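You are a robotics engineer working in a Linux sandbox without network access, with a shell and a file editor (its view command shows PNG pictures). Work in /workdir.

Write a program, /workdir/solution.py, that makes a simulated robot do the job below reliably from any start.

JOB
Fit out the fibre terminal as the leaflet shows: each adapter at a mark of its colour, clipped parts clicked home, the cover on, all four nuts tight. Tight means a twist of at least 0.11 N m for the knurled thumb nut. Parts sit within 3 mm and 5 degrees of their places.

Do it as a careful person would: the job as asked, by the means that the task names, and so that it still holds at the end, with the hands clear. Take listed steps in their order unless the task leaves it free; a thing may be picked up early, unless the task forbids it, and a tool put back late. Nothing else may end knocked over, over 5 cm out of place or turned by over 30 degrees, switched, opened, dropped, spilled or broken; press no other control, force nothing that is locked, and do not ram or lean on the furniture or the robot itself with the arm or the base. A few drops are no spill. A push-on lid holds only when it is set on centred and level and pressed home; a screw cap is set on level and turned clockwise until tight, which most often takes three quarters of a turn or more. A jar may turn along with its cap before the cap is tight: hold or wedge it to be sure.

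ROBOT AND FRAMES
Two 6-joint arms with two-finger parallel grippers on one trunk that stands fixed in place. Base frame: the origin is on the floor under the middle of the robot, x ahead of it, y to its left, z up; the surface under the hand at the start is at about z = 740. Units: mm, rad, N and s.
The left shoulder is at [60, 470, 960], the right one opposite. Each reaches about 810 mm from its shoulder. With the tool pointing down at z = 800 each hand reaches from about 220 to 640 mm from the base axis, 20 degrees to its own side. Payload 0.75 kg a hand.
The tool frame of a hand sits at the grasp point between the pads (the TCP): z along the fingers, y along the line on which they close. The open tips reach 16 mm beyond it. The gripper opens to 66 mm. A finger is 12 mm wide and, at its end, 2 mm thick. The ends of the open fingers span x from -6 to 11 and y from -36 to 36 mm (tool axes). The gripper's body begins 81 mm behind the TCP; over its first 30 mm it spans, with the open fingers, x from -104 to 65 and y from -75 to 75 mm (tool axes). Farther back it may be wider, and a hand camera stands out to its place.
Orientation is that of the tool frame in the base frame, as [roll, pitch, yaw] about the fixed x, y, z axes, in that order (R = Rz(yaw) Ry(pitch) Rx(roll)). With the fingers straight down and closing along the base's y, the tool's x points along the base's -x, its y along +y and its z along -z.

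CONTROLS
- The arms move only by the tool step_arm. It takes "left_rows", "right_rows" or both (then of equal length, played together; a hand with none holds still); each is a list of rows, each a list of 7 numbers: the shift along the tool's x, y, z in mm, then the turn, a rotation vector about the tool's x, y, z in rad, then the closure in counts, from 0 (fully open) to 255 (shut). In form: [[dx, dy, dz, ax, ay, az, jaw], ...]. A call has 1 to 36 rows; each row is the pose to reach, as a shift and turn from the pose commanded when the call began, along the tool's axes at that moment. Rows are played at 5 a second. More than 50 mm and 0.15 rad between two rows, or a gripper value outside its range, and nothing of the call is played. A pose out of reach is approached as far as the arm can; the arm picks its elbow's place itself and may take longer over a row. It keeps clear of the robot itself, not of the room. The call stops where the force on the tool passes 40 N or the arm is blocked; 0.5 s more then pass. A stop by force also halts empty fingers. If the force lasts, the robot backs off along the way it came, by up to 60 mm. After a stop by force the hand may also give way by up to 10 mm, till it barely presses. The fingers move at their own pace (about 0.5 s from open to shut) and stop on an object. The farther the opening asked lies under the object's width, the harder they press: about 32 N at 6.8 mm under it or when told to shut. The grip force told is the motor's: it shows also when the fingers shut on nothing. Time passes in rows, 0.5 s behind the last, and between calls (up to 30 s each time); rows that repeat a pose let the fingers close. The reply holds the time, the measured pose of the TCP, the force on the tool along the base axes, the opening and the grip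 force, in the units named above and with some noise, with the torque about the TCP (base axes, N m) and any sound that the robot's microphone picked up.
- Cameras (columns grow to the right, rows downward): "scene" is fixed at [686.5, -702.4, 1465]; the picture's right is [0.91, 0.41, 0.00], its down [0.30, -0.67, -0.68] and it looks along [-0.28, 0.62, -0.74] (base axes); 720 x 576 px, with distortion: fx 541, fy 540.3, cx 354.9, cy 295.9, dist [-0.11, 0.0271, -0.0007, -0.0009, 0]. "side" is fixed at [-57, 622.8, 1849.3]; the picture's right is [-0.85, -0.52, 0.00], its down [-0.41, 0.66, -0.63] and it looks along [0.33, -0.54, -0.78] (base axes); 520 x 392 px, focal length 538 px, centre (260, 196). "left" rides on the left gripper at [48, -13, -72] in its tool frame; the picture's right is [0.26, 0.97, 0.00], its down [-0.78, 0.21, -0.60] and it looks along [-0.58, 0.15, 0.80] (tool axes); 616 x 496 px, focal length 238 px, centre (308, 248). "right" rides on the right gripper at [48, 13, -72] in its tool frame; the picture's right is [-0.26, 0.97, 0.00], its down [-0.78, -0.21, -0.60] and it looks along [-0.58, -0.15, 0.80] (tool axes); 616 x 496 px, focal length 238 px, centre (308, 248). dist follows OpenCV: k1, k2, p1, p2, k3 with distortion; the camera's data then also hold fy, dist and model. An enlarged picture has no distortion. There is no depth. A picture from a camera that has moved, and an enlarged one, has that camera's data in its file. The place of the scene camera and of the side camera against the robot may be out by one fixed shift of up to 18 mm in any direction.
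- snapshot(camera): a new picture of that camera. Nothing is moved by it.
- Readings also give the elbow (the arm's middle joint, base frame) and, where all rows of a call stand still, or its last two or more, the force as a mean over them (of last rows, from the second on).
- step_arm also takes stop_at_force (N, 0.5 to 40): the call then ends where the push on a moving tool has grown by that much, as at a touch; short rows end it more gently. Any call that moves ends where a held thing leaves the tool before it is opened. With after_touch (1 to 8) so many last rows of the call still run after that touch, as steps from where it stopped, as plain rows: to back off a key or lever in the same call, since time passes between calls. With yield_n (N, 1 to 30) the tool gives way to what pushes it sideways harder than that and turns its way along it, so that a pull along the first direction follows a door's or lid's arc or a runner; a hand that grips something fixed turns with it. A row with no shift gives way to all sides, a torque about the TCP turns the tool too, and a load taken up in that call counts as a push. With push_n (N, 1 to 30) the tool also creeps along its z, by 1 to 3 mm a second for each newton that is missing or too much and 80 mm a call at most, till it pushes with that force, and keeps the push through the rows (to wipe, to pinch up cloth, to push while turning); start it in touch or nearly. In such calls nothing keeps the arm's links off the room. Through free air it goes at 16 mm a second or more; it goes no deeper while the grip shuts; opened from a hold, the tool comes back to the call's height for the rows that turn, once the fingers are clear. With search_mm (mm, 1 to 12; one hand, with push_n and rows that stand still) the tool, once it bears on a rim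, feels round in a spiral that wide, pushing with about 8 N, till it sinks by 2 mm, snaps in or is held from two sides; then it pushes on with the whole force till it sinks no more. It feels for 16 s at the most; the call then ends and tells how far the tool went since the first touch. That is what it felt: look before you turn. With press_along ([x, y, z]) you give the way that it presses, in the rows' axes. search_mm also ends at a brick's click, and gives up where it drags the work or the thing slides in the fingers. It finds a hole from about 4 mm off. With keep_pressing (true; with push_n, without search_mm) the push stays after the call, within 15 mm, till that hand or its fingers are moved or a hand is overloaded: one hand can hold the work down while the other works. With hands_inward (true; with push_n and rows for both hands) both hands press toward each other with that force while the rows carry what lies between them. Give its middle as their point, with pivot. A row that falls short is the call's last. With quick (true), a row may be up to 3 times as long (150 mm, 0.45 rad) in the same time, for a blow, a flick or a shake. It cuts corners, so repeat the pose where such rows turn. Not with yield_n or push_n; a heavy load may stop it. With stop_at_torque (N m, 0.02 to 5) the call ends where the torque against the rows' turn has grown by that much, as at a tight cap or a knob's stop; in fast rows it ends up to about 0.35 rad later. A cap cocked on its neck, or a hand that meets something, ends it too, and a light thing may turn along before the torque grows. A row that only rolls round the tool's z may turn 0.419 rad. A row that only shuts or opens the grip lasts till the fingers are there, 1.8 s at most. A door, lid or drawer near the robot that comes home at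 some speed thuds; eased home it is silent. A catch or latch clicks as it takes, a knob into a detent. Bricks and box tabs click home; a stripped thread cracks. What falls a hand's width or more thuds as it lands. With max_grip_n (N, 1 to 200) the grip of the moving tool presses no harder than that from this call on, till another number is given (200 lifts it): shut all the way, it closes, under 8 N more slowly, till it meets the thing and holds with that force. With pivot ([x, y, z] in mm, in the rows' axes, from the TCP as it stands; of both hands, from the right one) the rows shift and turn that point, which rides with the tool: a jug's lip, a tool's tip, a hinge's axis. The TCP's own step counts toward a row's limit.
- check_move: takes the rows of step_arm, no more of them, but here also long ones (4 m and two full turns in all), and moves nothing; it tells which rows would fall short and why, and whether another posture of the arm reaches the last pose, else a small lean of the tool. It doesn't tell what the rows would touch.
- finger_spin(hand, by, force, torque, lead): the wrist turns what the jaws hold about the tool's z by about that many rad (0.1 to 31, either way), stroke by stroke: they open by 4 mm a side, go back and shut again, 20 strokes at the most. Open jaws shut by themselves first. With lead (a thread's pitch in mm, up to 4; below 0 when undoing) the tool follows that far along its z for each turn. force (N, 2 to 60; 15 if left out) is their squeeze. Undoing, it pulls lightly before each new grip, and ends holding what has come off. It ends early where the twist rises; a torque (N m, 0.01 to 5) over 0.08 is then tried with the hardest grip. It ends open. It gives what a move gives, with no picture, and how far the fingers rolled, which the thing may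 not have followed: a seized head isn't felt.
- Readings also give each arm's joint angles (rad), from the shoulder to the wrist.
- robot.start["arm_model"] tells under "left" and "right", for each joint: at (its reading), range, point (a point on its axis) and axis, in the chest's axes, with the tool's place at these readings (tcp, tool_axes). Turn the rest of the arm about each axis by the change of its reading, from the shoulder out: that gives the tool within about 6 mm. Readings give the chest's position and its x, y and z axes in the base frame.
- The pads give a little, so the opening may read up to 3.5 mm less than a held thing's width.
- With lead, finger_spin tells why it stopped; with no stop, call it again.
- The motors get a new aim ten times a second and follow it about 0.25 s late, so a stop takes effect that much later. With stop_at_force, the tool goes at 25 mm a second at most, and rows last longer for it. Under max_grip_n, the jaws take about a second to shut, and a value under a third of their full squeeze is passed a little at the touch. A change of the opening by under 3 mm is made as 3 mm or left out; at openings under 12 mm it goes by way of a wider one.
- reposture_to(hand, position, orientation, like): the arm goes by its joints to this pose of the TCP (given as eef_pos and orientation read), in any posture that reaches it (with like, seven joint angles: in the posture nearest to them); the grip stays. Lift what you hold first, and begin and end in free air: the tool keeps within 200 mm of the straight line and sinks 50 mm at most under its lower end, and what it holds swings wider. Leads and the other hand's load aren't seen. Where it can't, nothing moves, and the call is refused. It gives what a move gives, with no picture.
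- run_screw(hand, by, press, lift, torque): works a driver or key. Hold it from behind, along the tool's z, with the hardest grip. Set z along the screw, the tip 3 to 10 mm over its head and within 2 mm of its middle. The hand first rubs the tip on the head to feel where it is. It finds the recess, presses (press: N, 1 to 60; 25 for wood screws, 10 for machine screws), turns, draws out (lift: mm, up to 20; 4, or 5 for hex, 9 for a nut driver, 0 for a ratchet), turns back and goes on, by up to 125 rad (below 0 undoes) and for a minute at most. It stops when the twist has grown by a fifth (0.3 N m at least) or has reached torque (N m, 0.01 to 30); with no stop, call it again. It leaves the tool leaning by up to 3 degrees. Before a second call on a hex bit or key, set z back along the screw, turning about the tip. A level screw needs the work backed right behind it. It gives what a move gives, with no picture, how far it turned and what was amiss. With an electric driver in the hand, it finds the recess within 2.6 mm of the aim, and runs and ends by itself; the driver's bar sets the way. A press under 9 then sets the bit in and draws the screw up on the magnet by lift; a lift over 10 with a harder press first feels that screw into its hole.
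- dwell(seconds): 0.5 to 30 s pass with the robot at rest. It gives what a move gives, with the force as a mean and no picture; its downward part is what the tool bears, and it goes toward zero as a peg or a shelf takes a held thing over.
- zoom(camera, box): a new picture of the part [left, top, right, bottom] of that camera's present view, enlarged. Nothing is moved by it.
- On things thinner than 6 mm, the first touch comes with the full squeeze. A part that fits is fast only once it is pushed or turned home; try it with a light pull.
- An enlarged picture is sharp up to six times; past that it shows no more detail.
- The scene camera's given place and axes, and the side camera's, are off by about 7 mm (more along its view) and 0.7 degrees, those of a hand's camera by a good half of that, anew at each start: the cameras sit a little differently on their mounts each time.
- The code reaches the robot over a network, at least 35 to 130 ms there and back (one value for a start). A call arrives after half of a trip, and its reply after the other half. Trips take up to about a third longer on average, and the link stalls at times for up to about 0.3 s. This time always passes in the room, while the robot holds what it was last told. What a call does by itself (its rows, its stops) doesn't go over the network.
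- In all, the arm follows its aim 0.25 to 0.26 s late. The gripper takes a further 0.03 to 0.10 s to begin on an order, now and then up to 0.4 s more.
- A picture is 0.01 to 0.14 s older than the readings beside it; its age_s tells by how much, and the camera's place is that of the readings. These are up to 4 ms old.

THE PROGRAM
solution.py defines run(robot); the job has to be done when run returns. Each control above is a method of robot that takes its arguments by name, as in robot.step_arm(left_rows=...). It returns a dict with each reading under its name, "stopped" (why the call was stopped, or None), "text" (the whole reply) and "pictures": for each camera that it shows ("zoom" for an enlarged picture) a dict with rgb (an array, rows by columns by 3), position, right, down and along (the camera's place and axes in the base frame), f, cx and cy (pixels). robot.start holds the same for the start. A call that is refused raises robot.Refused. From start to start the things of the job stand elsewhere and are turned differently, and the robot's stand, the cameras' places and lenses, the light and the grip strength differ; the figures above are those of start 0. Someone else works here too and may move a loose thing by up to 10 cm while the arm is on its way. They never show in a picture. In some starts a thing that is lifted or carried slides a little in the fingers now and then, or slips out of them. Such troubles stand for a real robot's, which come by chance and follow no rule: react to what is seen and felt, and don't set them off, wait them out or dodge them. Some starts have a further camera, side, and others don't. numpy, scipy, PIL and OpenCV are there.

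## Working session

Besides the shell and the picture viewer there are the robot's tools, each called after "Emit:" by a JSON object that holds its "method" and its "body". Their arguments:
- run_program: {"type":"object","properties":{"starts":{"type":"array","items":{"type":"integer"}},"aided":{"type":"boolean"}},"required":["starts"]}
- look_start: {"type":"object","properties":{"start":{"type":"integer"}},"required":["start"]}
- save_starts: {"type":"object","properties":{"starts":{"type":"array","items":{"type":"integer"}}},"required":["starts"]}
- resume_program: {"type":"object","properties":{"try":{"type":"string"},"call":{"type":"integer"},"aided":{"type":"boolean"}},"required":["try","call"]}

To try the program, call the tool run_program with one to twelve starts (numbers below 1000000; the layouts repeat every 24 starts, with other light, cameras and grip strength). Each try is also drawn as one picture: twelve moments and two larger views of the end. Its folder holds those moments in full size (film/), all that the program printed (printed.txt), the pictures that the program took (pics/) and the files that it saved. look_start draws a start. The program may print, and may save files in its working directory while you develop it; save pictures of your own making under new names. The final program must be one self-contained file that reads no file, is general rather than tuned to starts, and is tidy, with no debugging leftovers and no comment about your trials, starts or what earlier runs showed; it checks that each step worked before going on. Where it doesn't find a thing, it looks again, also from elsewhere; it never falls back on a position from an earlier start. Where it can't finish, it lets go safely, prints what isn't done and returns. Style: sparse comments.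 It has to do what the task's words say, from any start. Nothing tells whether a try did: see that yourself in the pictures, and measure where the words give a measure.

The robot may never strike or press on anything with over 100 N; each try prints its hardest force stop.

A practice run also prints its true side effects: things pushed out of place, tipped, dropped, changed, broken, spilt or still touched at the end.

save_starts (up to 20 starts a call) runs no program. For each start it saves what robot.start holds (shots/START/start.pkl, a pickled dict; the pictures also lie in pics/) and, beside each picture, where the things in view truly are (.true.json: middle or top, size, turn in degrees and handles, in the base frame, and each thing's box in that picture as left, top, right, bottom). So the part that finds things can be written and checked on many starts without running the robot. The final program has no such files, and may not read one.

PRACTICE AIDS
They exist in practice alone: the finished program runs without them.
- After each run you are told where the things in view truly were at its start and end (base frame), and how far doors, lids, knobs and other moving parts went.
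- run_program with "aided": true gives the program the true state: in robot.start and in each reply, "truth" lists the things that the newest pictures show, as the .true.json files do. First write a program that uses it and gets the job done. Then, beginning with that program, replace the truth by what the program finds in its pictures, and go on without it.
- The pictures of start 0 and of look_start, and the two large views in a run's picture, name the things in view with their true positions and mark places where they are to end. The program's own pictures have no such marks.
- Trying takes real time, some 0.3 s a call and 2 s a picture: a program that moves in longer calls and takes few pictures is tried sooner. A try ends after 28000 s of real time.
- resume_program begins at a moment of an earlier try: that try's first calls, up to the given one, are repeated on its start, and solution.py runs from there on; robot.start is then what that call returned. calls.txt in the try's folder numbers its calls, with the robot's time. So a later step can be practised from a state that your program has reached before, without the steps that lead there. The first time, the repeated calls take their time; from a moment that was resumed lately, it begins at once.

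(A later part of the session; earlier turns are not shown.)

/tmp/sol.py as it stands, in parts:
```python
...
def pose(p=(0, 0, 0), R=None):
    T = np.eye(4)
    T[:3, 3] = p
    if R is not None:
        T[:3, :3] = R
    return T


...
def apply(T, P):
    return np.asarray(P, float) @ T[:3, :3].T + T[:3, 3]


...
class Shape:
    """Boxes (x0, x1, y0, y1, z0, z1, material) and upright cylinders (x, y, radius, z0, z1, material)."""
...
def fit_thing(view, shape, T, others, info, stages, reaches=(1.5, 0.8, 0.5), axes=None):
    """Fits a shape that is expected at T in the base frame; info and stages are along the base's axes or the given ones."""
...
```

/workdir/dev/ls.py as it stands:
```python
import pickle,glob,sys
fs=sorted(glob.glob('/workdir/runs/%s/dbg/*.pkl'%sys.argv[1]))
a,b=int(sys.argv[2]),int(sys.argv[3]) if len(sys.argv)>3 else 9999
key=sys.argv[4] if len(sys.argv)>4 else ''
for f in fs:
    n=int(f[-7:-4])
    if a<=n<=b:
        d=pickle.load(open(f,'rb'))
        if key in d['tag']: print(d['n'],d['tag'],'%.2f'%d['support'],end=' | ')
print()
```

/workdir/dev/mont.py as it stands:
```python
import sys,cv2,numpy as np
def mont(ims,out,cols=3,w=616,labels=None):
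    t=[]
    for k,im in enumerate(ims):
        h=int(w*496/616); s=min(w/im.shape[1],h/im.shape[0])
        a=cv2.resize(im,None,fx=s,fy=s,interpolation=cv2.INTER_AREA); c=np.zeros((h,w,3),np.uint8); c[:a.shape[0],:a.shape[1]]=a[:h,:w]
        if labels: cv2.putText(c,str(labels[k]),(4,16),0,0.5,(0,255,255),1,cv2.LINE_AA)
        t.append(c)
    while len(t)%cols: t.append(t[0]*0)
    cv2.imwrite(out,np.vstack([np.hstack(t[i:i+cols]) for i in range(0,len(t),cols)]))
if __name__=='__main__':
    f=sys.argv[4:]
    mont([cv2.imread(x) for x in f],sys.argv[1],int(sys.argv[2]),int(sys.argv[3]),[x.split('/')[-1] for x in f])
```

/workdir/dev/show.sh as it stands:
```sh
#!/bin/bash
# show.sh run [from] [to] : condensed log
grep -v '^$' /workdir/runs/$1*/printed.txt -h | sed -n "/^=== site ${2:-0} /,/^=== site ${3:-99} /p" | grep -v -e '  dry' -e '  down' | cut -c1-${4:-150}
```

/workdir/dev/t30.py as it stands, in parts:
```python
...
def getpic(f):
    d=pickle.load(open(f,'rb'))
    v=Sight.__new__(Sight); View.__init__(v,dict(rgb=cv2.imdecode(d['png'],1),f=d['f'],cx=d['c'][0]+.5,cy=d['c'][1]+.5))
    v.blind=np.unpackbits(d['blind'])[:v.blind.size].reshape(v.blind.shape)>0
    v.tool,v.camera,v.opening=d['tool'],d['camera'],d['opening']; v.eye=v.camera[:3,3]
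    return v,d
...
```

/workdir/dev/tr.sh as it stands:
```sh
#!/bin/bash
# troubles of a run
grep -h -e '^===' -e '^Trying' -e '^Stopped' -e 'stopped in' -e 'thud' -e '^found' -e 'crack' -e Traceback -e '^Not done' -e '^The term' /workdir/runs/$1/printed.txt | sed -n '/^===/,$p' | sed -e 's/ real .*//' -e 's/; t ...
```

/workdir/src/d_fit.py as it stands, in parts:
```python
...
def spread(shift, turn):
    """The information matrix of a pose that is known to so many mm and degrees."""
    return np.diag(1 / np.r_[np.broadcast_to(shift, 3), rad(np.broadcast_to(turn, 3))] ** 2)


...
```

```bash
cd /workdir; cat src/m_seat.py; cat dev/x5.py dev/lib.py dev/t30.py
```

```text
# ---------------------------------------------------------------- seating parts

STILL_HELD = spread((1, 0.7, 0.3), (0.5, 0.7, 1.0)), (((0.7, 0.5, 0.2), 0.5, 0.001, 0.6),)
SLID = spread((4, 0.7, 4), (0.7, 9, 1.2)), (((2.5, 0.5, 2.5), (0.5, 6, 0.7), 0.001, 1.5), (0.6, (0.3, 2, 0.4), 0.003, 0.6))


class Seater(Surveyor):
    """Brings held parts into their sites."""

    def veiled(self):
        """How much of the shell's usual support is left under the cover."""
        covers = [self.held] + self.seated()
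        return 0.78 if any(part and part.kind is cover for part in covers) else 1.0

    def sight_shell(self, arm):
        """Fits the shell from where the hand is, as that arm sees it."""
        view = snapshot(arm)
        things = [(SHELL, HERE)] + [(site.kind.shape, site.at) for site in self.sites if site.done]
        others = [] if self.held is None else [(self.held.kind.shape, inv(self.W) @ view.tool @ self.grasp)]
        edges = lambda T: Edges(view, things, T, others, floor=HERE)
        start, fits = inv(view.camera) @ self.W, []
        for stages in ([(1.5, 0.6, 0.005, 1.2)], [((9, 9, 1), (0.2, 0.2, 4), 0.003, 2.2), (2, 0.8, 0.005, 1.2)]):
            T = hunt(edges, start, SHELL.centre, stages, 500 if len(stages) == 1 else 3000)
            fits.append(refine([edges(T)], T, start, spread((20, 20, 2), (0.5, 0.5, 8)), (2, 1, 0.6)))
            if fits[-1].support > 0.74 * self.veiled():
                break
        fit = max(fits, key=lambda fit: fit.support)
        LOG(view, fit, "shell")
        SAY("  shell %.2f" % fit.support, fit.count, gap(self.W, view.camera @ fit.T) * [1, 1, 1, 57, 57, 57])
        if fit.support < 0.62 * self.veiled():
            raise Lost(self.shell)
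        self.shell.T = view.camera @ fit.T

    def sight_held(self, arm):
        """Fits the part in the fingers, first where it was and then as if it had slid between the pads."""
        kind = self.held.kind
        view = close_up(arm, apply(arm.tool @ self.grasp, kind.shape.centre), kind.radius + 6)
        T = view.tool @ self.grasp
        near, far = (fit_thing(view, kind.shape, T, self.around(T[:3, 3]), info, stages, axes=view.tool[:3, :3])
                     for info, stages in (STILL_HELD, SLID))
        fit = far if far.support > near.support + 0.07 else near
        LOG(view, fit, "held " + kind.name)
        SAY("  held %.2f %.2f" % (near.support, far.support), gap(T, near.world) * [1, 1, 1, 57, 57, 57], gap(T, far.world) * [1, 1, 1, 57, 57, 57])
        self.grasp = inv(view.tool) @ fit.world
        if fit.support < 0.6 or (fit.world[2, 2] < np.cos(rad(12)) and view.tool[2, 2] < -0.99):
            raise Trouble("the " + kind.name + " has shifted in the fingers")

    def home_tool(self, arm, site):
        """The tool pose at which the held part sits in its site, with the camera over the shell if that is easy."""
        options = site_tools(site, self.W)
        inward = options[:, :3, 0] @ (self.W[:3, 3] - apply(self.W, site.at[:3, 3]))
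        best = options[(strain(arm, options) - inward / 400).argmin()]
        R = (inv(self.W @ site.at) @ best @ self.grasp)[:3, :3]
        yaw = heading(R[:, 0]) if site.kind.round else round(heading(R[:, 0]) / PI) * PI
        return self.W @ site.at @ turned(Z, yaw) @ inv(self.grasp)

    def shows_seated(self, arm, site):
        self.sight_shell(arm)
        T = self.W @ site.at
        view = close_up(arm, apply(T, site.kind.shape.centre), site.kind.radius + 6)
        if view is None:
            return False
        others = [(shape, at) for shape, at in self.around(T[:3, 3]) if norm(at - T) > 0.1]
        loose = 2 if site.kind is nut and not site.tight else 0
        fit = fit_thing(view, site.kind.shape, shifted(T, Z * loose), others, spread((0.7, 0.7, 1 + loose), 0.7),
                        (((0.5, 0.5, 0.5 + loose), 0.5, 0.003, 0.7),))
        LOG(view, fit, "seat " + site.kind.name)
        SAY("  seat %.2f" % fit.support, gap(T, fit.world) * [1, 1, 1, 57, 57, 57])
        off = gap(T, fit.world)[:3]
        if loose and fit.support > 0.65 and off[2] > 3.5 and site.turn > TURNS:
            site.turn = 0.0  # it has not taken the thread
        return fit.support > 0.65 and norm(off) < 3 + 2.5 * loose

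    def confirm(self, site):
        """Looks for the site's part in its place, from where the hand is and then from other sides."""
        if not self.setbacks and self.shows_seated(self.hand, site):
            return
        point = apply(self.W @ site.at, site.kind.shape.centre)
        for yaw in CHANCE.uniform(0, PI) + np.arange(3) * 2 * PI / 3:
            found = self.outlook(self.arms, point, 150 + site.kind.radius / 2, yaws=yaw + np.array([-0.5, 0, 0.5]))
            if found is not None:
                self.travel(*found, jaw=OPEN)
                if self.shows_seated(found[0], site):
                    return
        site.filled = False
        raise Trouble("the " + site.kind.name + " does not sit in its place")

    def push(self, arm, aim, force, aside=np.zeros(3)):
        """The command that bears down with that force from a little under the tool's present height."""
        sunk = shifted(aim, aside + Z * (arm.tool[2, 3] - 2.5 - aim[2, 3]))
        way = np.clip((arm.chain.ik(shifted(aim, 2 * aside - Z * 6)) - arm.chain.ik(aim)) / 0.002, -1, 1)
        return arm.command(arm.chain.ik(sunk), way) + arm.lead(-Z * force)

    def press(self, arm, home, aim, most):
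        """Pushes down ever harder, rocking where the part sticks, until it snaps; returns whether it did."""
        snaps, height = arm.snaps, lambda: arm.tool[2, 3] - home[2, 3]
        for force in np.arange(4, most + 1, 4):
            for _ in range(5):
                before = height()
                arm.play([self.push(arm, aim, force)] * 2)
                SAY("   F", force, gap(home, arm.tool)[:3] * [1, 1, -1], arm.force, arm.heard())
                if arm.snaps > snaps:
                    return True
                if height() > before - 0.8:
                    break
            if force in (4, 12) and height() > (2.0 if force == 4 else 0.5):
                ways = [0 * X] + [3.5 * sign * self.W[:3, k] for k in (0, 1) for sign in (1, -1)]
                arm.play([self.push(arm, aim, force, way) for way in ways[::-1] for _ in range(3)])
                SAY("   rock", gap(home, arm.tool)[:3] * [1, 1, -1], arm.force, arm.heard())
        return arm.snaps > snaps

    def enter(self, arm, site):
        """Lowers the held part until it is in its guides; returns the tool's home pose and the aim for it."""
        kind = site.kind
        bite = 1.0 if kind is nut else 1.5 if kind is splitter else 2.5
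        self.travel(arm, shifted(self.home_tool(arm, site), Z * (site.entry + 10)))
        for attempt in range(8):
            self.check_hold(arm)
            self.sight_shell(arm)
            self.sight_held(arm)
            home = self.home_tool(arm, site)
            guided = apply(self.grasp, kind.guided)
            aim = arm.settle_over(shifted(home, Z * (site.entry + 3)), guided, 0.6, 5)
            aim = shifted(aim, -Z * (site.entry + 3))
            arm.glide([arm.chain.ik(shifted(aim, Z * (site.entry + h))) for h in (1, -1, -bite - 0.5, -bite - 2)], rest=False)
            SAY("  tap", gap(home, arm.tool)[:3] * [1, 1, -1], "entry", site.entry, arm.force, arm.heard())
            if arm.tool[2, 3] - home[2, 3] > site.entry - bite:
                arm.play([self.push(arm, aim, 2)] * 2)
                SAY("  tap2", gap(home, arm.tool)[:3] * [1, 1, -1])
            miss = norm((apply(arm.tool, guided) - apply(home, guided))[:, :2], axis=1).max()
            if arm.tool[2, 3] - home[2, 3] < site.entry - bite or miss < 0.7:
                return home, aim
            arm.slide(shifted(home, Z * (site.entry + 10)), 6)
        raise Trouble("the " + kind.name + " does not go in")


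# ---------------------------------------------------------------- nuts

THREAD, TURNS, STROKE, TWIST = 4.8, 12 * PI, 2.8, 0.2
NUT_JAW, ROLL = 32.0, np.eye(6)[5]


class Fitter(Seater):
    def round_nut(self, arm, at, roll, pad):
        """The upright tool pose with a nut that far along the pads and the wrist rolled so."""
        R = leaning(0)
        for _ in range(3):
            T = pose(at - R @ (pad, 0, TIP + 7), R)
            R = R @ rot(Z * wrap(roll - arm.chain.ik(T)[5]))
        return T

    def sight_nut(self, arm, at):
        view = close_up(arm, at + Z * 7, 20)
        stages = (((3, 3, 0.5), 0.1, 0.001, 1.4), ((0.8, 0.8, 0.3), 0.1, 0.001, 0.6))
        fit = view and fit_thing(view, NUT, pose(at), [(SHELL, self.W)], spread((6, 6, 0.5), 0.5), stages)
        LOG(view, fit, "nut")
        if not fit or fit.support < 0.65:
            raise Trouble("the nut is not on its stud")
        SAY("  nut %.2f" % fit.support, fit.world[:3, 3] - at, "in tool", apply(inv(view.tool), fit.world[:3, 3]))
        return np.r_[fit.world[:2, 3], at[2]]

    def regrip(self, arm, at, roll, pad):
        """Rolls the open fingers back and shuts them on the nut that stands about there."""
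        arm.play([np.r_[arm.aim[:5], roll - arm.offset[5]]], jaw=NUT_JAW)
        at = self.sight_nut(arm, at)
        tool = self.round_nut(arm, at, roll, pad)
        if (np.abs(gap(tool, arm.tool)[:3]) > (1.2, 2, 2)).any():
            arm.settle_over(tool, [Z * TIP], 1.1, 3)
        arm.stay(3, jaw=0)
        if abs(arm.opening - 17) > 2.5:
            arm.stay(2, jaw=NUT_JAW)
            raise Trouble("the fingers missed the nut")
        return at

    def bearing_down(self, arm, force):
        """What to add to the command so that the hand holds the shell still while it turns a nut."""
        return self.push(arm, arm.tool, force) - arm.command(arm.q)

    def spin(self, arm, site, by):
        """One stroke on a nut that should still run freely; returns whether it was felt to bind."""
        start, rest, aim = arm.q[5], arm.aim, arm.aim + self.bearing_down(arm, 3)
        before = arm.tool  #DEV
        whole = arm.play([aim + ROLL * a for a in np.linspace(0, by, int(by / 0.3) + 2)], stop_at_torque=0.25)
        binds, turn = not whole or arm.twist > np.median(arm.drags) + TWIST, arm.q[5] - start
        arm.drags += [] if binds else [arm.twist]
        site.turn += turn
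        SAY("spin %.2f" % site.turn, (arm.tool - before)[:3, 3], "F", arm.force, "twist", arm.twist, arm.opening)
        arm.play([rest + ROLL * turn])
        arm.stay(2, jaw=NUT_JAW)
        return binds

    def wind(self, arm, site, at):
        """Turns the nut bit by bit until it holds or the pads ride up its knurl; returns the twist that it took."""
        start, rest, tool = arm.q[5], arm.aim, arm.tool
        aim, twists, openings = rest + self.bearing_down(arm, 7), [0.0], [arm.opening]
        for turn in np.arange(0.2, 2.7, 0.2):
            pivoted = arm.chain.ik(pose(at) @ turned(Z, -turn) @ pose(-at) @ tool) - arm.chain.ik(tool)
            free = arm.play([aim + pivoted])
            twists.append(arm.twist - np.median(arm.drags))
            openings.append(arm.opening)
            held = np.convolve(twists, (0.5, 0.5), "valid").max()
            SAY("   wind %.2f" % (site.turn + arm.q[5] - start), twists[-1], arm.opening, apply(arm.tool @ inv(tool), at) - at, arm.force)
            slipping = held > TWIST and (twists[-1] < held - 0.05 or arm.opening > min(openings) + 0.6)
            if not free or slipping or held > 1.5 * TWIST or arm.opening < 14.5:
                break
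        site.turn += arm.q[5] - start
        arm.play([rest + pivoted])
        arm.stay(2, jaw=NUT_JAW)
        return held

    def tighten(self, site):
        """Screws down the nut that sits on its stud, until it holds the twist."""
        arm, at, snug = self.hand, apply(self.W, site.at[:3, 3]), False
        if norm(apply(arm.tool, Z * (TIP + 7)) - at) > 20:
            arm = fitters(self.arms, site, self.W, (1.3, np.inf))[0]
            self.travel(arm, self.round_nut(arm, at + Z * 22, -STROKE, 0), jaw=NUT_JAW)
        seat, winds = at[2], 0
        try:
            while not site.tight and winds < 6:
                at[2], free = seat + max(THREAD * (1 - site.turn / TURNS), 0), TURNS - 0.4 - site.turn
                if free > 0.5 and not snug:
                    at = self.regrip(arm, at, -STROKE, 0.8)
                    snug = self.spin(arm, site, min(free, 2 * STROKE))
                else:
                    at = self.regrip(arm, at, -1.3 + CHANCE.uniform(-1, 1) * (self.setbacks > 0), PAD_X)
                    site.tight, snug, winds = self.wind(arm, site, at) > TWIST - 0.01 * winds, False, winds + 1
                DEV(self.sight_shell, arm)
                self.shell.T = shifted(self.W, (at - apply(self.W, site.at[:3, 3])) * [1, 1, 0])
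        finally:
            arm.slide(shifted(arm.tool, Z * 30), 10, jaw=NUT_JAW)
        if not site.tight:
            raise Trouble("the nut does not come tight")
from lib import *
import traceback,copy,time
Arm.heard=lambda a:[l for l in a.text.split('\n') if not l.startswith(('left','right','time','chest','stops so'))]
class Proxy:
    def __init__(s,r,n=0): s._r=r; s.n=n; s.start=r.start; s.Refused=r.Refused; s.t=0
    def __getattr__(s,k):
        f=getattr(s._r,k)
        def g(**a):
            s.n+=1; r=f(**a); s.t=r.get('time_s',s.t)
            if r.get('stopped') or k in('finger_spin',) or 'heard' in r['text']:
                SAY('  [%d %s]'%(s.n,k),[l for l in r['text'].split('\n') if not l.startswith(('left','right','time','chest','stops so'))])
            return r
        return g
def save(b,name):
    r=b.robot; b.robot=None
    for a in b.arms: a.robot=None; a.sightings=[]
    b.calls=r.n
    kinds={id(k):k.name for k in LOOSE+(shell_kind,)}
    class P(pickle.Pickler):
        def persistent_id(s,o): return kinds.get(id(o))
    g,u=b.ground,b.usable
    import gzip
    with gzip.open(name,'wb',compresslevel=1) as f: P(f).dump(b.__dict__)
    b.robot=r
    for a in b.arms: a.robot=r
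def load(name,cls,robot=None):
    import gzip
    kinds={k.name:k for k in LOOSE+(shell_kind,)}
    class U(pickle.Unpickler):
        def persistent_load(s,i): return kinds[i]
    b=cls.__new__(cls); b.__dict__.update(U(gzip.open(name,'rb')).load())
    if robot is not None:
        b.robot=Proxy(robot,b.calls)
        for a in b.arms: a.robot=b.robot; a.snaps=0; a.take(robot.start)
    return b
def pic(v): return dict(rgb=v.rgb,f=v.f,cx=v.c[0]+.5,cy=v.c[1]+.5,motors=v.motors,opening=v.opening)
import glob,sys,pickle,json
for _f in sorted(glob.glob('/workdir/src/*.py')):
    exec(compile(open(_f).read(),_f,'exec'),globals())
np.set_printoptions(suppress=True,linewidth=200,precision=2)
from mont import mont
def campose(p):
    u,_,v=np.linalg.svd(np.c_[p['right'],p['down'],p['along']])
    return pose(p['position'],u@v)
def draw(view,edges,T,met=None,scale=1,img=None):
    if img is None: img=cv2.resize(view.rgb[:,:,::-1],None,fx=scale,fy=scale,interpolation=cv2.INTER_CUBIC).copy()
    uv=view.project(apply(T,edges.P))
    for k,p in enumerate(uv):
        c=(0,255,255) if met is None else ((0,255,0) if met[k]>0.25 else (0,0,255))
        cv2.circle(img,tuple(((p+0.5)*scale*16-8).astype(int)),12,c,-1,cv2.LINE_AA,4)
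    return img
import os
_n=[0]
def SAY(*a): print(*[('%.2f'%x if isinstance(x,(float,np.floating)) else x) for x in a],flush=True)
def LOG(view,fit,tag):
    _n[0]+=1
    try:
        img=(255*(view.rgb[:,:,::-1]/255.)**0.7).astype(np.uint8).copy()
        if hasattr(fit,'edges'): draw(view,fit.edges[0],fit.T,fit.met,img=img)
        cv2.putText(img,'%d %s %.2f/%d'%(_n[0],tag,fit.support,fit.count),(4,22),0,0.8,(0,255,255),2)
        os.makedirs('dbg',exist_ok=True); cv2.imwrite('dbg/%03d.jpg'%_n[0],img)
    except Exception as e: print('LOG',e)
def DEV(f,*a):
    try: f(*a)
    except Trouble as e: SAY('  dev trouble',e)
def MARK_STEP(b,site): pass
_LOG=LOG
def LOG(view,fit,tag):
    if not fit: return
    _LOG(view,fit,tag)
    try:
        d=dict(tag=tag,n=_n[0],f=view.f,c=view.c,tool=view.tool,camera=view.camera,opening=view.opening,world=view.camera@fit.T if not hasattr(fit,'world') else fit.world,support=fit.support,png=cv2.imencode('.jpg',view.rgb,[1,96])[1],blind=np.packbits(view.blind))
        pickle.dump(d,open('dbg/%03d.pkl'%_n[0],'wb'))
    except Exception as e: print('LOG',e)
from lib import *
def getpic(f):
    d=pickle.load(open(f,'rb'))
    v=Sight.__new__(Sight); View.__init__(v,dict(rgb=cv2.imdecode(d['png'],1),f=d['f'],cx=d['c'][0]+.5,cy=d['c'][1]+.5))
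    v.blind=np.unpackbits(d['blind'])[:v.blind.size].reshape(v.blind.shape)>0
    v.tool,v.camera,v.opening=d['tool'],d['camera'],d['opening']; v.eye=v.camera[:3,3]
    return v,d
if __name__=='__main__':
  for run,ns in (('031_start3',range(12,20)),('031_start5',range(10,30))):
    for n in ns:
        v,d=getpic('/workdir/runs/%s/dbg/%03d.pkl'%(run,n))
        if d['tag']!='nut': continue
        best=None
        for dx in (-6,0,6):
            for dy in (-6,0,6):
                f=fit_thing(v,NUT,shifted(d['world'],np.array([dx,dy,0])),[],spread((6,6,0.5),0.5),(((3,3,.5),.1,.001,1.4),((.8,.8,.3),.1,.001,.6)))
                if best is None or f.support>best.support: best=f
                if d['support']>0.8: break
            if d['support']>0.8: best=Fit(None,d['support']); best.world=d['world']; break
        print(run,n,'%.2f'%d['support'],d['world'][:3,3],'%.2f'%best.support,best.world[:3,3],'tool',apply(v.tool,Z*23.3),apply(inv(v.tool),best.world[:3,3]))
```

```bash
cd /workdir; python3 dev/ls.py 032_start3 130 145; python3 dev/ls.py 032_start10 155 168; cd dev; python3 mont.py /tmp/m.png 2 616 ../runs/032_start3/dbg/13[456].jpg ../runs/032_start10/dbg/161.jpg; cd ..; dev/show.sh 032_start3 15 99 200 | head -50
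```

```text
130 held deck 0.92 | 131 shell 0.80 | 132 seat deck 0.86 | 133 sight holder 1.00 | 134 shell 0.76 | 135 held holder 0.97 | 136 shell 0.52 | 137 sight holder 0.98 | 138 sight holder 1.00 | 139 shell 0.24 | 140 sight holder 1.00 | 141 shell 0.26 | 142 sight holder 0.99 | 143 shell 0.54 | 144 sight holder 1.00 | 145 sight holder 0.85 | 
155 seat deck 0.87 | 156 sight holder 0.97 | 157 sight holder 0.99 | 158 sight holder 0.98 | 159 shell 0.78 | 160 held holder 0.94 | 161 shell 0.56 | 
=== site 15 holder call 748 t 1347.50 real 1340.76 cpu 106.25 rss 267
pick holder right miss [ 1.68 -1.15  1.59] z 0.10 change [0.43 0.41 0.  ]
  opening 21.10 22.00
  shell 0.76 1198 [-0.23  0.19  0.09 -0.09 -0.13  0.06]
  held 0.97 0.95 [ 0.41 -0.07  0.08  0.03 -0.26 -0.15] [ 0.43 -0.07  0.1   0.03 -0.45 -0.14]
  tap [-0.33 -0.62  2.04] entry 4.80 [-1.8 -1.5  6.3] []
   F 4 [-0.27  0.07  1.82] [-0.9 -0.7 10.8] []
   F 8 [-0.27  0.04  1.64] [-1.  0. 14.] []
  [764 step_arm] ['heard: snap']
   F 12 [-0.17 -0.02  0.68] [ 2.8  1.5 18.1] ['heard: snap']
  let go 21.10 40.90 [0.84 0.88 3.2  6.24 7.29]
  shell 0.52 1618 [ 0.14 -0.54 -0.22 -0.12  0.15 -0.19]
Trying again: the shell is not where it should be
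  at call 767
first [0.05, 0.06, 0.58]
first [0.5]
first [0.5]
first [0.67]
first [0.09, 0.07, 0.52]
first [0.56]
first [1.0]
=== site 16 holder call 782 t 1421.40 real 1428.11 cpu 123.40 rss 267
carry holder 1 0.00 [308. -40.]
pick holder left miss [0.5  0.8  0.46] z -0.55 change [-1.19  0.34 -0.  ]
  opening 21.10 22.00
  let go 21.10 47.20 [7.51 7.52 7.53 7.54 7.55]
  [798 step_arm] ['heard: thud']
pick holder right miss [ 1.77 -0.34 -0.88] z 0.20 change [ 0.23  0.9  -0.  ]
  opening 21.10 22.00
  shell 0.24 1558 [ 4.31 -1.44  2.71  0.02  0.08  4.34]
Trying again: the shell is not where it should be
  at call 805
  let go 21.10 47.20 [9.57 9.58 9.6  9.61 9.61]
first [0.68]
first [0.69]
first [0.56]
first [0.68]
first [0.61]
first [0.7]
first [1.0]
pick holder right miss [ 0.46 -1.83  0.56] z 0.11 change [-0.73 -0.44  0.  ]
  opening 21.10 22.00
  shell 0.26 1465 [ 8.77  7.72 -5.29 -0.28  0.16 -6.41]
Trying again: the shell is not where it should be
  at call 832
  let go 21.10 47.20 [8.17 8.2  8.22 8.24 8.26]
first [0.69]
first [0.69]
first [0.56]
first [0.71]
```

View /tmp/m.png

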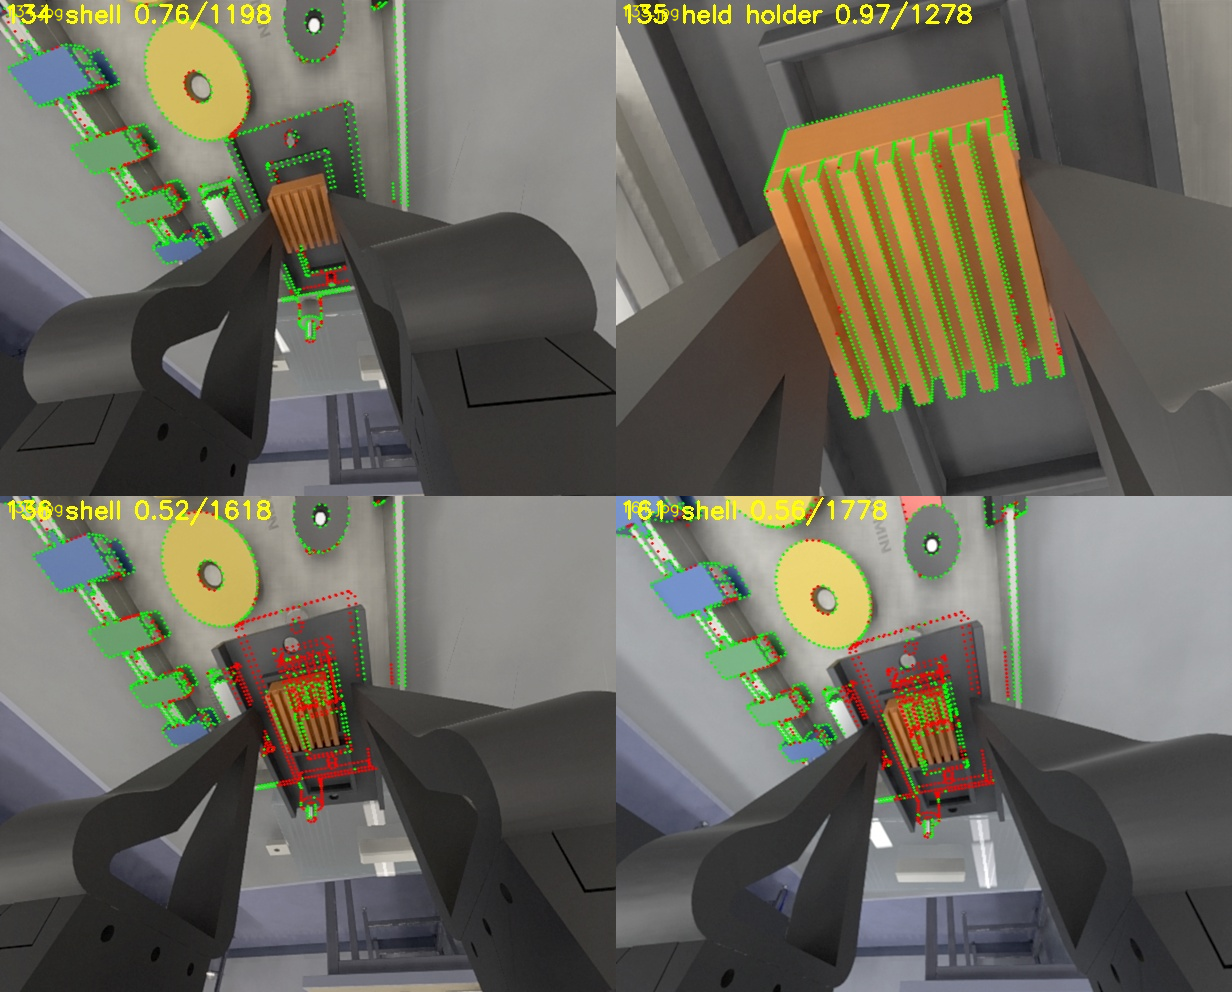

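```bash
cd /workdir/dev; cat > t31.py <<'E'
from t30 import *
ims=[]
for run,n in (('032_start3',134),('032_start3',136),('032_start10',159),('032_start10',161)):
    v,d=getpic('/workdir/runs/%s/dbg/%03d.pkl'%(run,n))
    im=(255*(v.rgb[80:380,170:450,::-1]/255.)**0.55).astype(np.uint8)
    ims.append(cv2.resize(im,None,fx=2.3,fy=2.3,interpolation=cv2.INTER_CUBIC))
    W=d['world']
    print(run,n,apply(inv(W),apply(v.tool,Z*TIP)),v.opening)
    if n in(136,161):
        for dz in (0,8,16,24):
          T=W@pose((44,20,15.65+dz))
          sh=Shape.__new__(Shape)
          f=fit_thing(v,DECK,T,[(HOLDER,T@pose((-19,0,3.6)))],spread(10,8),(((4,4,4),4,.01,1.5),(1,1,.005,.8)))
          print('  %.2f'%f.support,gap(W@pose((44,20,15.65)),f.world)*[1,1,1,57,57,57])
cv2.imwrite('/tmp/m.png',np.vstack([np.hstack(ims[:2]),np.hstack(ims[2:])]))
E
python3 t31.py
```

```text
032_start3 134 [28.77 19.4  42.65] 21.1
032_start3 136 [29.92 17.27 52.89] 40.9
  0.53 [ 4.15 -2.74 16.29 -4.18 -5.84 -0.83]
  0.74 [ 2.26 -1.18 27.82  3.71 -3.9   0.06]
  0.73 [ 2.06 -0.86 28.57  2.89 -3.11 -0.42]
  0.78 [ 1.39 -1.06 31.52  3.96  0.11  0.04]
032_start10 159 [27.44 18.92 42.45] 21.2
032_start10 161 [27.15 20.19 51.02] 40.6
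  0.58 [ 1.06 -1.59 18.55 -0.04  0.74 -0.39]
  0.65 [ 0.56 -0.29 24.86  2.48 -5.38  0.37]
  0.77 [-1.09  1.02 30.17  1.24 -0.22 -0.09]
  0.81 [-1.11  1.03 30.23  1.32 -0.17 -0.08]
```

View /tmp/m.png

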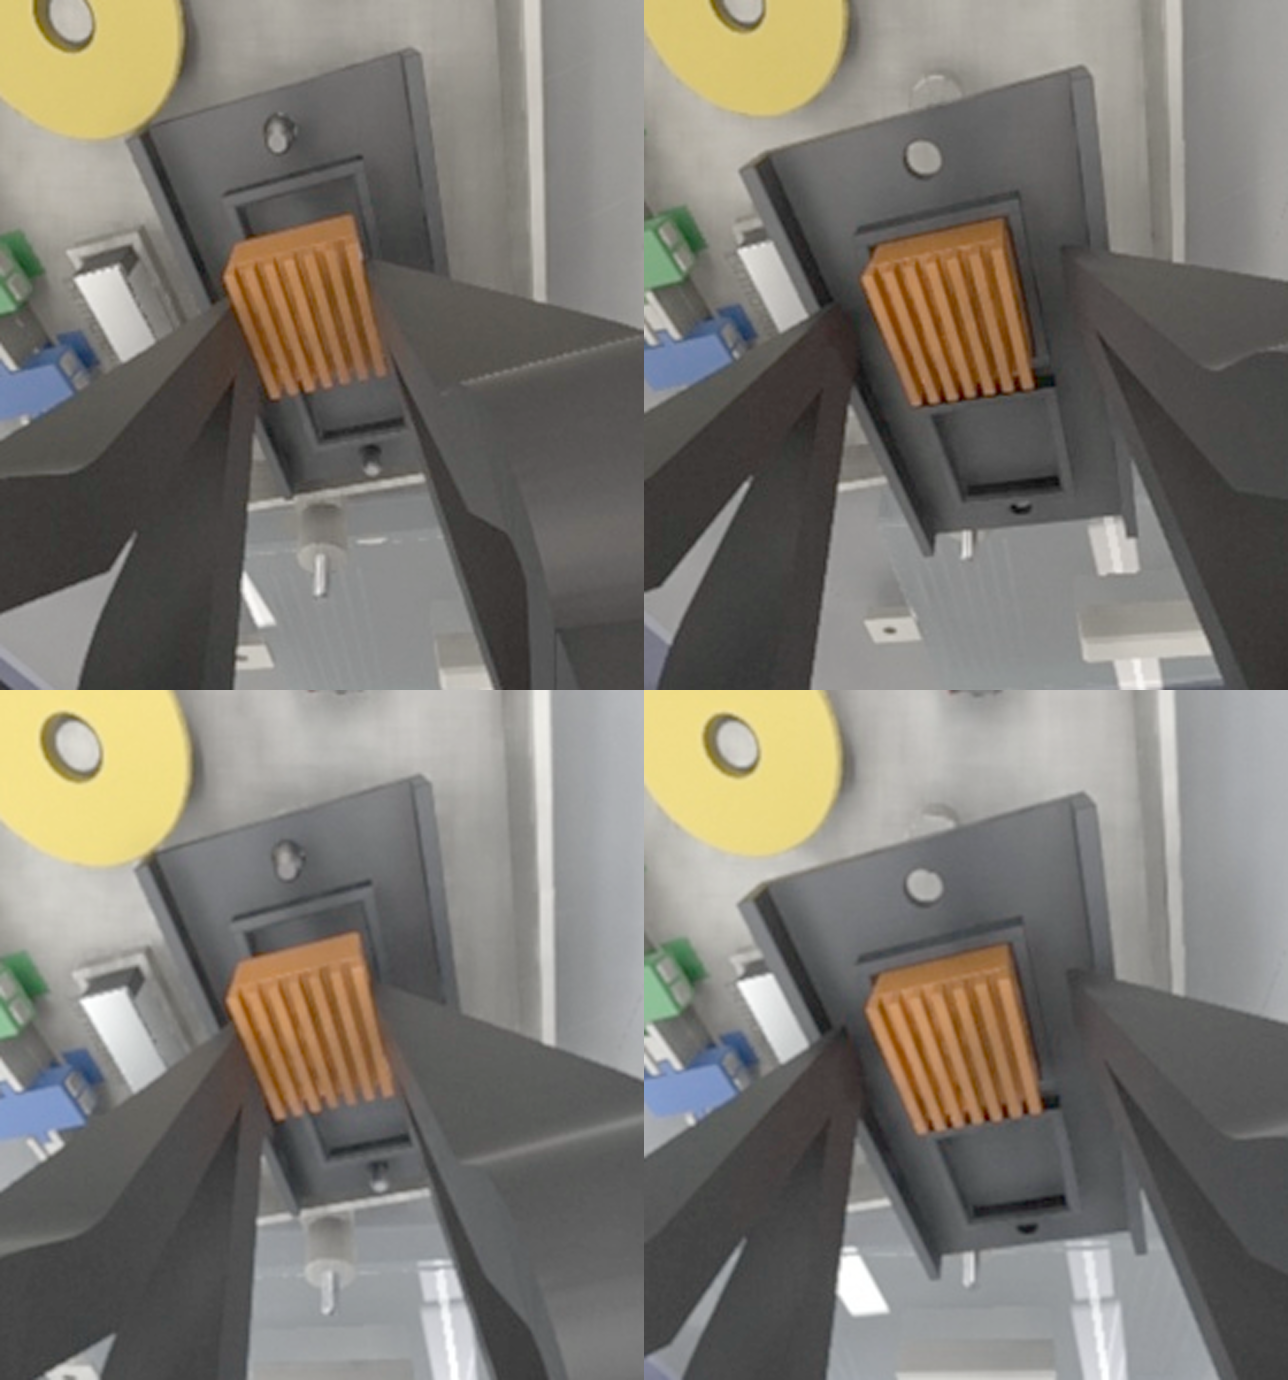

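```bash
cd /workdir; grep -l "left the tool" runs/*/printed.txt; for r in 032_start12 032_start2 032_start10; do dev/tr.sh $r 900; done
```

```text
runs/024_start3/printed.txt
runs/028_start3/printed.txt
runs/032_start2/printed.txt
runs/032_start3/printed.txt
; 
#0 spool c101 t256 | ! the spool is not where it should be | found spool 0.87 [321.45  53.66 748.43] [0. 0. 1.]
#1 spool c146 t347; 
#2 splitter c185 t420 | ! the splitter does not click, so it is upside down | ! the arm was stopped on its way | ! the splitter lies a little differently | 2 ! the arm was stopped on its way | ! the splitter lies a little differently | 3 ! the arm was stopped on its way | ! the splitter lies a little differently | ! the arm was stopped on its way | ! the splitter lies a little differently | Stopped: the splitter lies a little differently | Not done: splitter, blue adapter, blue adapter, green adapter, green adapter, blue adapter, green adapter, grommet, grommet, clamp, nut, nut, deck, holder, holder, cover, nut, nut

; #0 spool c101 t276; #1 spool c136 t344; 
#2 splitter c175 t420 | ! the splitter is not where it should be | found splitter 0.90 [279.89  74.36 746.  ] [-0.  1. -0.] | ! the splitter does not click, so it is upside down
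#3 blue adapter c300 t704; #4 blue adapter c327 t748; #5 green adapter c350 t783; #6 green adapter c375 t829; #7 blue adapter c401 t873; #8 green adapter c449 t964; 
#9 grommet c475 t1008 | ! the grommet does not click, so it is upside down
#10 grommet c618 t1248; #11 clamp c668 t1344; #12 nut c701 t1406; #13 nut c814 t1581; 
#14 deck c927 t1747 | [958 step_arm] r the held thing left the tool | ! the arm was stopped on its way | found deck 0.77 [413.42 -78.54 745.23] [-0.  0. -1.] | 11 ! no deck can be taken | Stopped: no deck can be taken | Not done: deck, holder, holder, cover, nut, nut

; #0 spool c139 t354; 
#1 spool c179 t427 | ! the spool lies a little differently
#2 splitter c220 t504; #3 blue adapter c274 t610; #4 blue adapter c301 t655; #5 green adapter c324 t690; #6 green adapter c347 t726; #7 blue adapter c373 t769; 
#8 green adapter c411 t834 | ! the green adapter lies a little differently | 2 ! the green adapter does not click, so it is upside down | ! the green adapter has shifted in the fingers
#9 grommet c616 t1240; #10 grommet c661 t1313; 
#11 clamp c702 t1384 | ! the clamp lies a little differently
#12 nut c739 t1459; #13 nut c857 t1630; #14 deck c970 t1791; 
#15 holder c1006 t1866 | ! the holder lies a little differently | ! the shell is not where it should be | 4 ! the shell is nowhere to be seen | [1138 step_arm] ['heard: thud'] | 6 ! the shell is nowhere to be seen | Stopped: the shell is nowhere to be seen | Not done: holder, cover, nut, nut
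```

```bash
cd /workdir; dev/show.sh 032_start12 2 99 170 | head -90
```

```text
=== site 2 splitter call 185 t 420.80 real 397.90 cpu 79.14 rss 267
carry splitter 2 -24.00 [327.96 -58.14]
pick splitter left miss [0.33 0.35 0.33] z -0.82 change [-0.16  0.    2.78]
  opening 13.90 14.10
  let go 13.90 39.80 [1.85 1.86 1.87 1.87 1.88]
carry splitter 1 30.00 [332. -28.]
pick splitter left miss [-0.79 -0.59 -0.82] z -1.08 change [1.09 0.   0.07]
  opening 55.00 56.00
  let go 55.00 66.00 [2.78 2.78 2.78 2.78 2.79]
pick splitter right miss [-0.83  0.37 -0.63] z -1.42 change [ 1.27 -0.92  0.  ]
  opening 10.80 12.00
  shell 0.93 629 [ 0.89 -0.19  0.38 -0.06  0.37 -0.04]
  held 0.63 0.68 [-2.13 -0.27 -0.   -0.33 -0.18 -0.48] [-2.17 -0.28  0.   -0.78 -0.12  0.12]
  tap [1.37 0.75 5.26] entry 5.80 [-1.2  0.2  6.6] []
  tap2 [ 0.59 -0.11  2.06]
   F 4 [0.48 0.01 1.  ] [-1.9 -1.4 10.3] []
   F 4 [0.49 0.09 0.93] [-2.6 -0.9 13. ] []
   F 8 [ 0.5  -0.03  0.92] [-4.1 -2.7 13.9] []
   F 12 [0.59 0.09 0.32] [-3.  -1.6 16.8] []
   F 16 [ 0.6   0.2  -1.06] [-1.5  0.2 21.2] []
   F 16 [ 0.76  0.25 -1.58] [-2.7 -0.8 23.2] []
   F 20 [ 0.86  0.01 -2.6 ] [-6.  -4.8 25. ] []
   F 20 [ 0.87  0.09 -2.59] [-5.1 -3.9 29. ] []
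   F 24 [ 0.98  0.1  -2.78] [-2.1 -0.9 33.2] []
Trying again: the splitter does not click, so it is upside down
  at call 231
  let go 10.80 36.70 [4.15 4.16 4.16 4.17 4.18]
carry splitter 2 30.00 [325.07 -25.54]
pick splitter right miss [-1.62 -0.13  0.5 ] z -1.68 change [-2.64 -0.06  0.  ]
  opening 54.70 56.00
  let go 54.70 65.80 [3.79 3.79 3.79 3.79 3.8 ]
carry splitter 1 -38.00 [356. -40.]
pick splitter right miss [-0.75  0.14  0.29] z -1.23 change [1.28 0.   0.79]
  opening 54.70 56.00
Trying again: the arm was stopped on its way
  at call 260
  let go 54.70 65.80 [1.27 1.27 1.27 1.27 1.28]
carry splitter 1 -38.00 [356. -40.]
Trying again: the splitter lies a little differently
  at call 268
carry splitter 1 -38.00 [356. -40.]
pick splitter right miss [-1.34  1.41  1.45] z -1.17 change [ 0.08 -0.   -0.02]
  opening 54.70 56.00
Trying again: the arm was stopped on its way
  at call 282
  let go 54.70 65.80 [1.12 1.12 1.12 1.12 1.14]
carry splitter 1 -38.00 [356. -40.]
pick splitter right miss [ 1.75  0.49 -1.27] z -1.44 change [-0.24  0.   -3.47]
  opening 54.70 56.00
Trying again: the arm was stopped on its way
  at call 298
  let go 54.70 62.90 [0.38 0.38 0.38 0.38 0.39]
carry splitter 1 -38.00 [356. -40.]
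Trying again: the splitter lies a little differently
  at call 306
carry splitter 1 -38.00 [356. -40.]
pick splitter right miss [0.39 1.19 0.54] z -1.43 change [ 0.33 -0.    0.19]
  opening 54.70 56.00
Trying again: the arm was stopped on its way
  at call 320
  let go 54.70 65.80 [2.26 2.26 2.26 2.26 2.27]
carry splitter 1 -38.00 [356. -40.]
pick splitter right miss [-0.41  1.    1.58] z -1.23 change [ 1.94  0.   -3.43]
  opening 54.70 56.00
Trying again: the arm was stopped on its way
  at call 335
  let go 54.70 65.80 [1.99 1.99 1.99 1.99 2.  ]
carry splitter 1 -38.00 [356. -40.]
pick splitter right miss [-0.68  0.33 -0.28] z -1.13 change [ 0.45  0.   -3.55]
  opening 54.70 56.00
Trying again: the arm was stopped on its way
  at call 350
  let go 54.70 65.80 [2.08 2.08 2.08 2.08 2.09]
carry splitter 1 -38.00 [356. -40.]
Trying again: the splitter lies a little differently
  at call 358
carry splitter 1 -38.00 [356. -40.]
pick splitter right miss [ 1.13 -0.73 -0.32] z -1.31 change [0.25 0.   0.21]
  opening 54.70 56.00
Trying again: the arm was stopped on its way
  at call 367
  let go 54.70 62.90 [-0.78 -0.78 -0.78 -0.78 -0.77]
carry splitter 1 -43.00 [332. -40.]
Trying again: the splitter lies a little differently
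  at call 375
Stopped: the splitter lies a little differently
Not done: splitter, blue adapter, blue adapter, green adapter, green adapter, blue adapter, green adapter, grommet, grommet, clamp, nut, nut, deck, holder, holder, cover,
END real 682.00 cpu 95.07 rss 267
```

```bash
cd /workdir; python3 dev/ls.py 032_start12 0 30; ls runs/032_start12; sed -n '258,262p;281,283p' runs/032_start12/calls.txt | cut -c1-400; python3 dev/ls.py 032_start2 0 40 splitter;  dev/show.sh 032_start2 2 3 150 | grep -v '^   F\|let go\|opening'
```

```text
1 sight shell 0.89 | 2 shell 0.88 | 3 sight spool 0.91 | 4 sight spool 0.02 | 5 sight spool 0.91 | 6 shell 0.88 | 7 held spool 0.90 | 8 shell 0.87 | 9 shell 0.87 | 10 seat spool 0.92 | 11 sight spool 0.92 | 12 sight spool 0.92 | 13 shell 0.87 | 14 held spool 0.89 | 15 shell 0.87 | 16 shell 0.89 | 17 seat spool 0.92 | 18 sight splitter 0.88 | 19 sight splitter 0.83 | 20 sight splitter 0.80 | 21 shell 0.93 | 22 held splitter 0.63 | 23 sight splitter 0.83 | 24 sight splitter 0.89 | 25 sight splitter 0.90 | 26 sight clamp 0.97 | 27 sight splitter 0.92 | 28 sight blue adapter 0.93 | 29 sight green adapter 0.93 | 30 sight splitter 0.89 | 
calls.txt
dbg
film
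film.png
pics
printed.txt
s00.pkl
s01.pkl
s02.pkl
solution.py
258 583.8 s step_arm
259 587.9 s step_arm
260 589.6 s step_arm
261 590.5 s reposture_to
262 593.7 s step_arm
281 623.3 s step_arm
282 624.9 s step_arm
283 625.8 s reposture_to
18 sight splitter 0.91 | 19 sight splitter 0.25 | 20 sight splitter 0.96 | 21 sight splitter 0.84 | 23 held splitter 0.75 | 24 sight splitter 0.77 | 25 sight splitter 0.87 | 26 sight splitter 0.89 | 28 held splitter 0.75 | 31 seat splitter 0.82 | 
=== site 2 splitter call 175 t 420.60 real 373.07 cpu 67.60 rss 267
carry splitter 3 -24.00 [291.24  30.71]
pick splitter left miss [-0.8  -0.47  0.97] z 1.83 change [0.1  0.   0.31]
carry splitter 2 0.00 [ 515.31 -201.44]
Trying again: the splitter is not where it should be
  at call 192
found splitter 0.90 [279.89  74.36 746.  ] [-0.  1. -0.]
carry splitter 1 30.00 [392.  20.]
pick splitter left miss [ 0.78  0.11 -0.05] z 1.42 change [-0.08  0.    0.84]
pick splitter right miss [-0.69 -1.01 -0.92] z 1.23 change [-2.34 -1.76  0.  ]
  shell 0.89 480 [ 0.82 -0.12 -0.09 -0.13  0.22  0.04]
  held 0.75 0.78 [ 1.79  0.18 -0.05  0.18 -1.72 -0.05] [ 1.64  1.41 -7.84  1.14 -7.16  0.33]
  tap [0.02 0.45 6.15] entry 5.80 [-5.6 -5.6  8.7] []
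  tap2 [-0.02  0.55  6.12]
Trying again: the splitter does not click, so it is upside down
  at call 239
carry splitter 2 30.00 [398.02  99.73]
pick splitter left miss [ 0.41 -0.11 -0.66] z 0.36 change [ 0.22 -3.26 -0.  ]
carry splitter 1 30.00 [272.  68.]
pick splitter left miss [0.09 0.16 0.03] z 0.70 change [ 1.48 -0.    1.42]
pick splitter right miss [ 0.43 -0.52 -0.39] z 1.94 change [-1.79 -1.13  0.  ]
  shell 0.88 509 [-0.17 -0.35  0.35 -0.13  0.06 -0.06]
  held 0.67 0.75 [-1.74 -0.77 -0.15 -0.7   1.12 -0.87] [-1.9  -1.23 -6.41 -1.88  8.46 -1.61]
  tap [0.16 0.49 2.2 ] entry 5.80 [-3.9 -3.8  2.9] []
  [295 step_arm] ['heard: snap']
  shell 0.87 799 [ 0.14 -0.87 -0.16  0.27 -0.   -0.33]
  shell 0.85 810 [-0.05  0.01 -0.02  0.02 -0.02  0.02]
  seat 0.82 [-0.18  0.79  1.37 -0.34 -0.01  0.91]
=== site 3 blue adapter call 300 t 704.00 real 586.75 cpu 79.28 rss 267
```

```bash
cd /workdir; dev/show.sh 032_start2 2 3 150 | grep '^   F\|rock\|tap' | head -30; cd dev; cat > t32.py <<'E'
from t30 import *
ims=[]
for run,ns in (('032_start12',(18,19,20,22,23,24)),('032_start2',(18,20,21,23,24,25,26,28,31))):
  for n in ns:
    v,d=getpic('/workdir/runs/%s/dbg/%03d.pkl'%(run,n))
    im=(255*(v.rgb[:,:,::-1]/255.)**0.8).astype(np.uint8).copy()
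    cv2.putText(im,'%s %d %s'%(run[9:],n,d['tag']),(5,30),0,1,(0,255,255),2)
    ims.append(cv2.resize(im,(400,322),interpolation=cv2.INTER_AREA))
ims.append(ims[0]*0)
cv2.imwrite('/tmp/m.png',np.vstack([np.hstack(ims[k:k+4]) for k in range(0,16,4)]))
E
python3 t32.py
```

```text
  tap [0.02 0.45 6.15] entry 5.80 [-5.6 -5.6  8.7] []
  tap2 [-0.02  0.55  6.12]
   F 4 [0.64 0.26 3.04] [0.  0.9 6.2] []
   F 4 [0.22 0.23 1.42] [-2.1 -1.1 10.8] []
   F 4 [0.15 0.29 1.35] [-1.8 -0.9 12.4] []
   F 8 [0.14 0.27 1.35] [-6.2 -5.  17. ] []
   F 12 [0.17 0.27 0.46] [-5.2 -4.6 18.1] []
   F 12 [0.26 0.34 0.14] [-6.2 -5.4 20.5] []
   F 16 [ 0.14  0.46 -1.11] [-0.8 -1.1 22.5] []
   F 16 [ 0.14  0.46 -1.11] [-3.1 -3.6 23.1] []
   F 20 [ 0.18  0.36 -1.59] [-3.2 -3.2 26.1] []
   F 24 [ 0.05  0.26 -2.43] [-4.1 -3.4 28.7] []
   F 24 [-0.02  0.29 -2.43] [-3.4 -3.4 29.8] []
  tap [0.16 0.49 2.2 ] entry 5.80 [-3.9 -3.8  2.9] []
   F 4 [ 1.02 -0.59 -2.5 ] [-0.4  0.5  6.4] []
   F 4 [ 0.87 -0.67 -4.09] [-1.3 -0.6 11.2] []
   F 4 [ 0.36 -0.85 -4.96] [-1.2 -1.3 11.8] []
   F 8 [ 0.33 -0.85 -5.44] [-4.9 -5.  15.7] []
   F 12 [ 0.6  -0.94 -7.57] [-4.1 -3.8 19.1] ['heard: snap']
```

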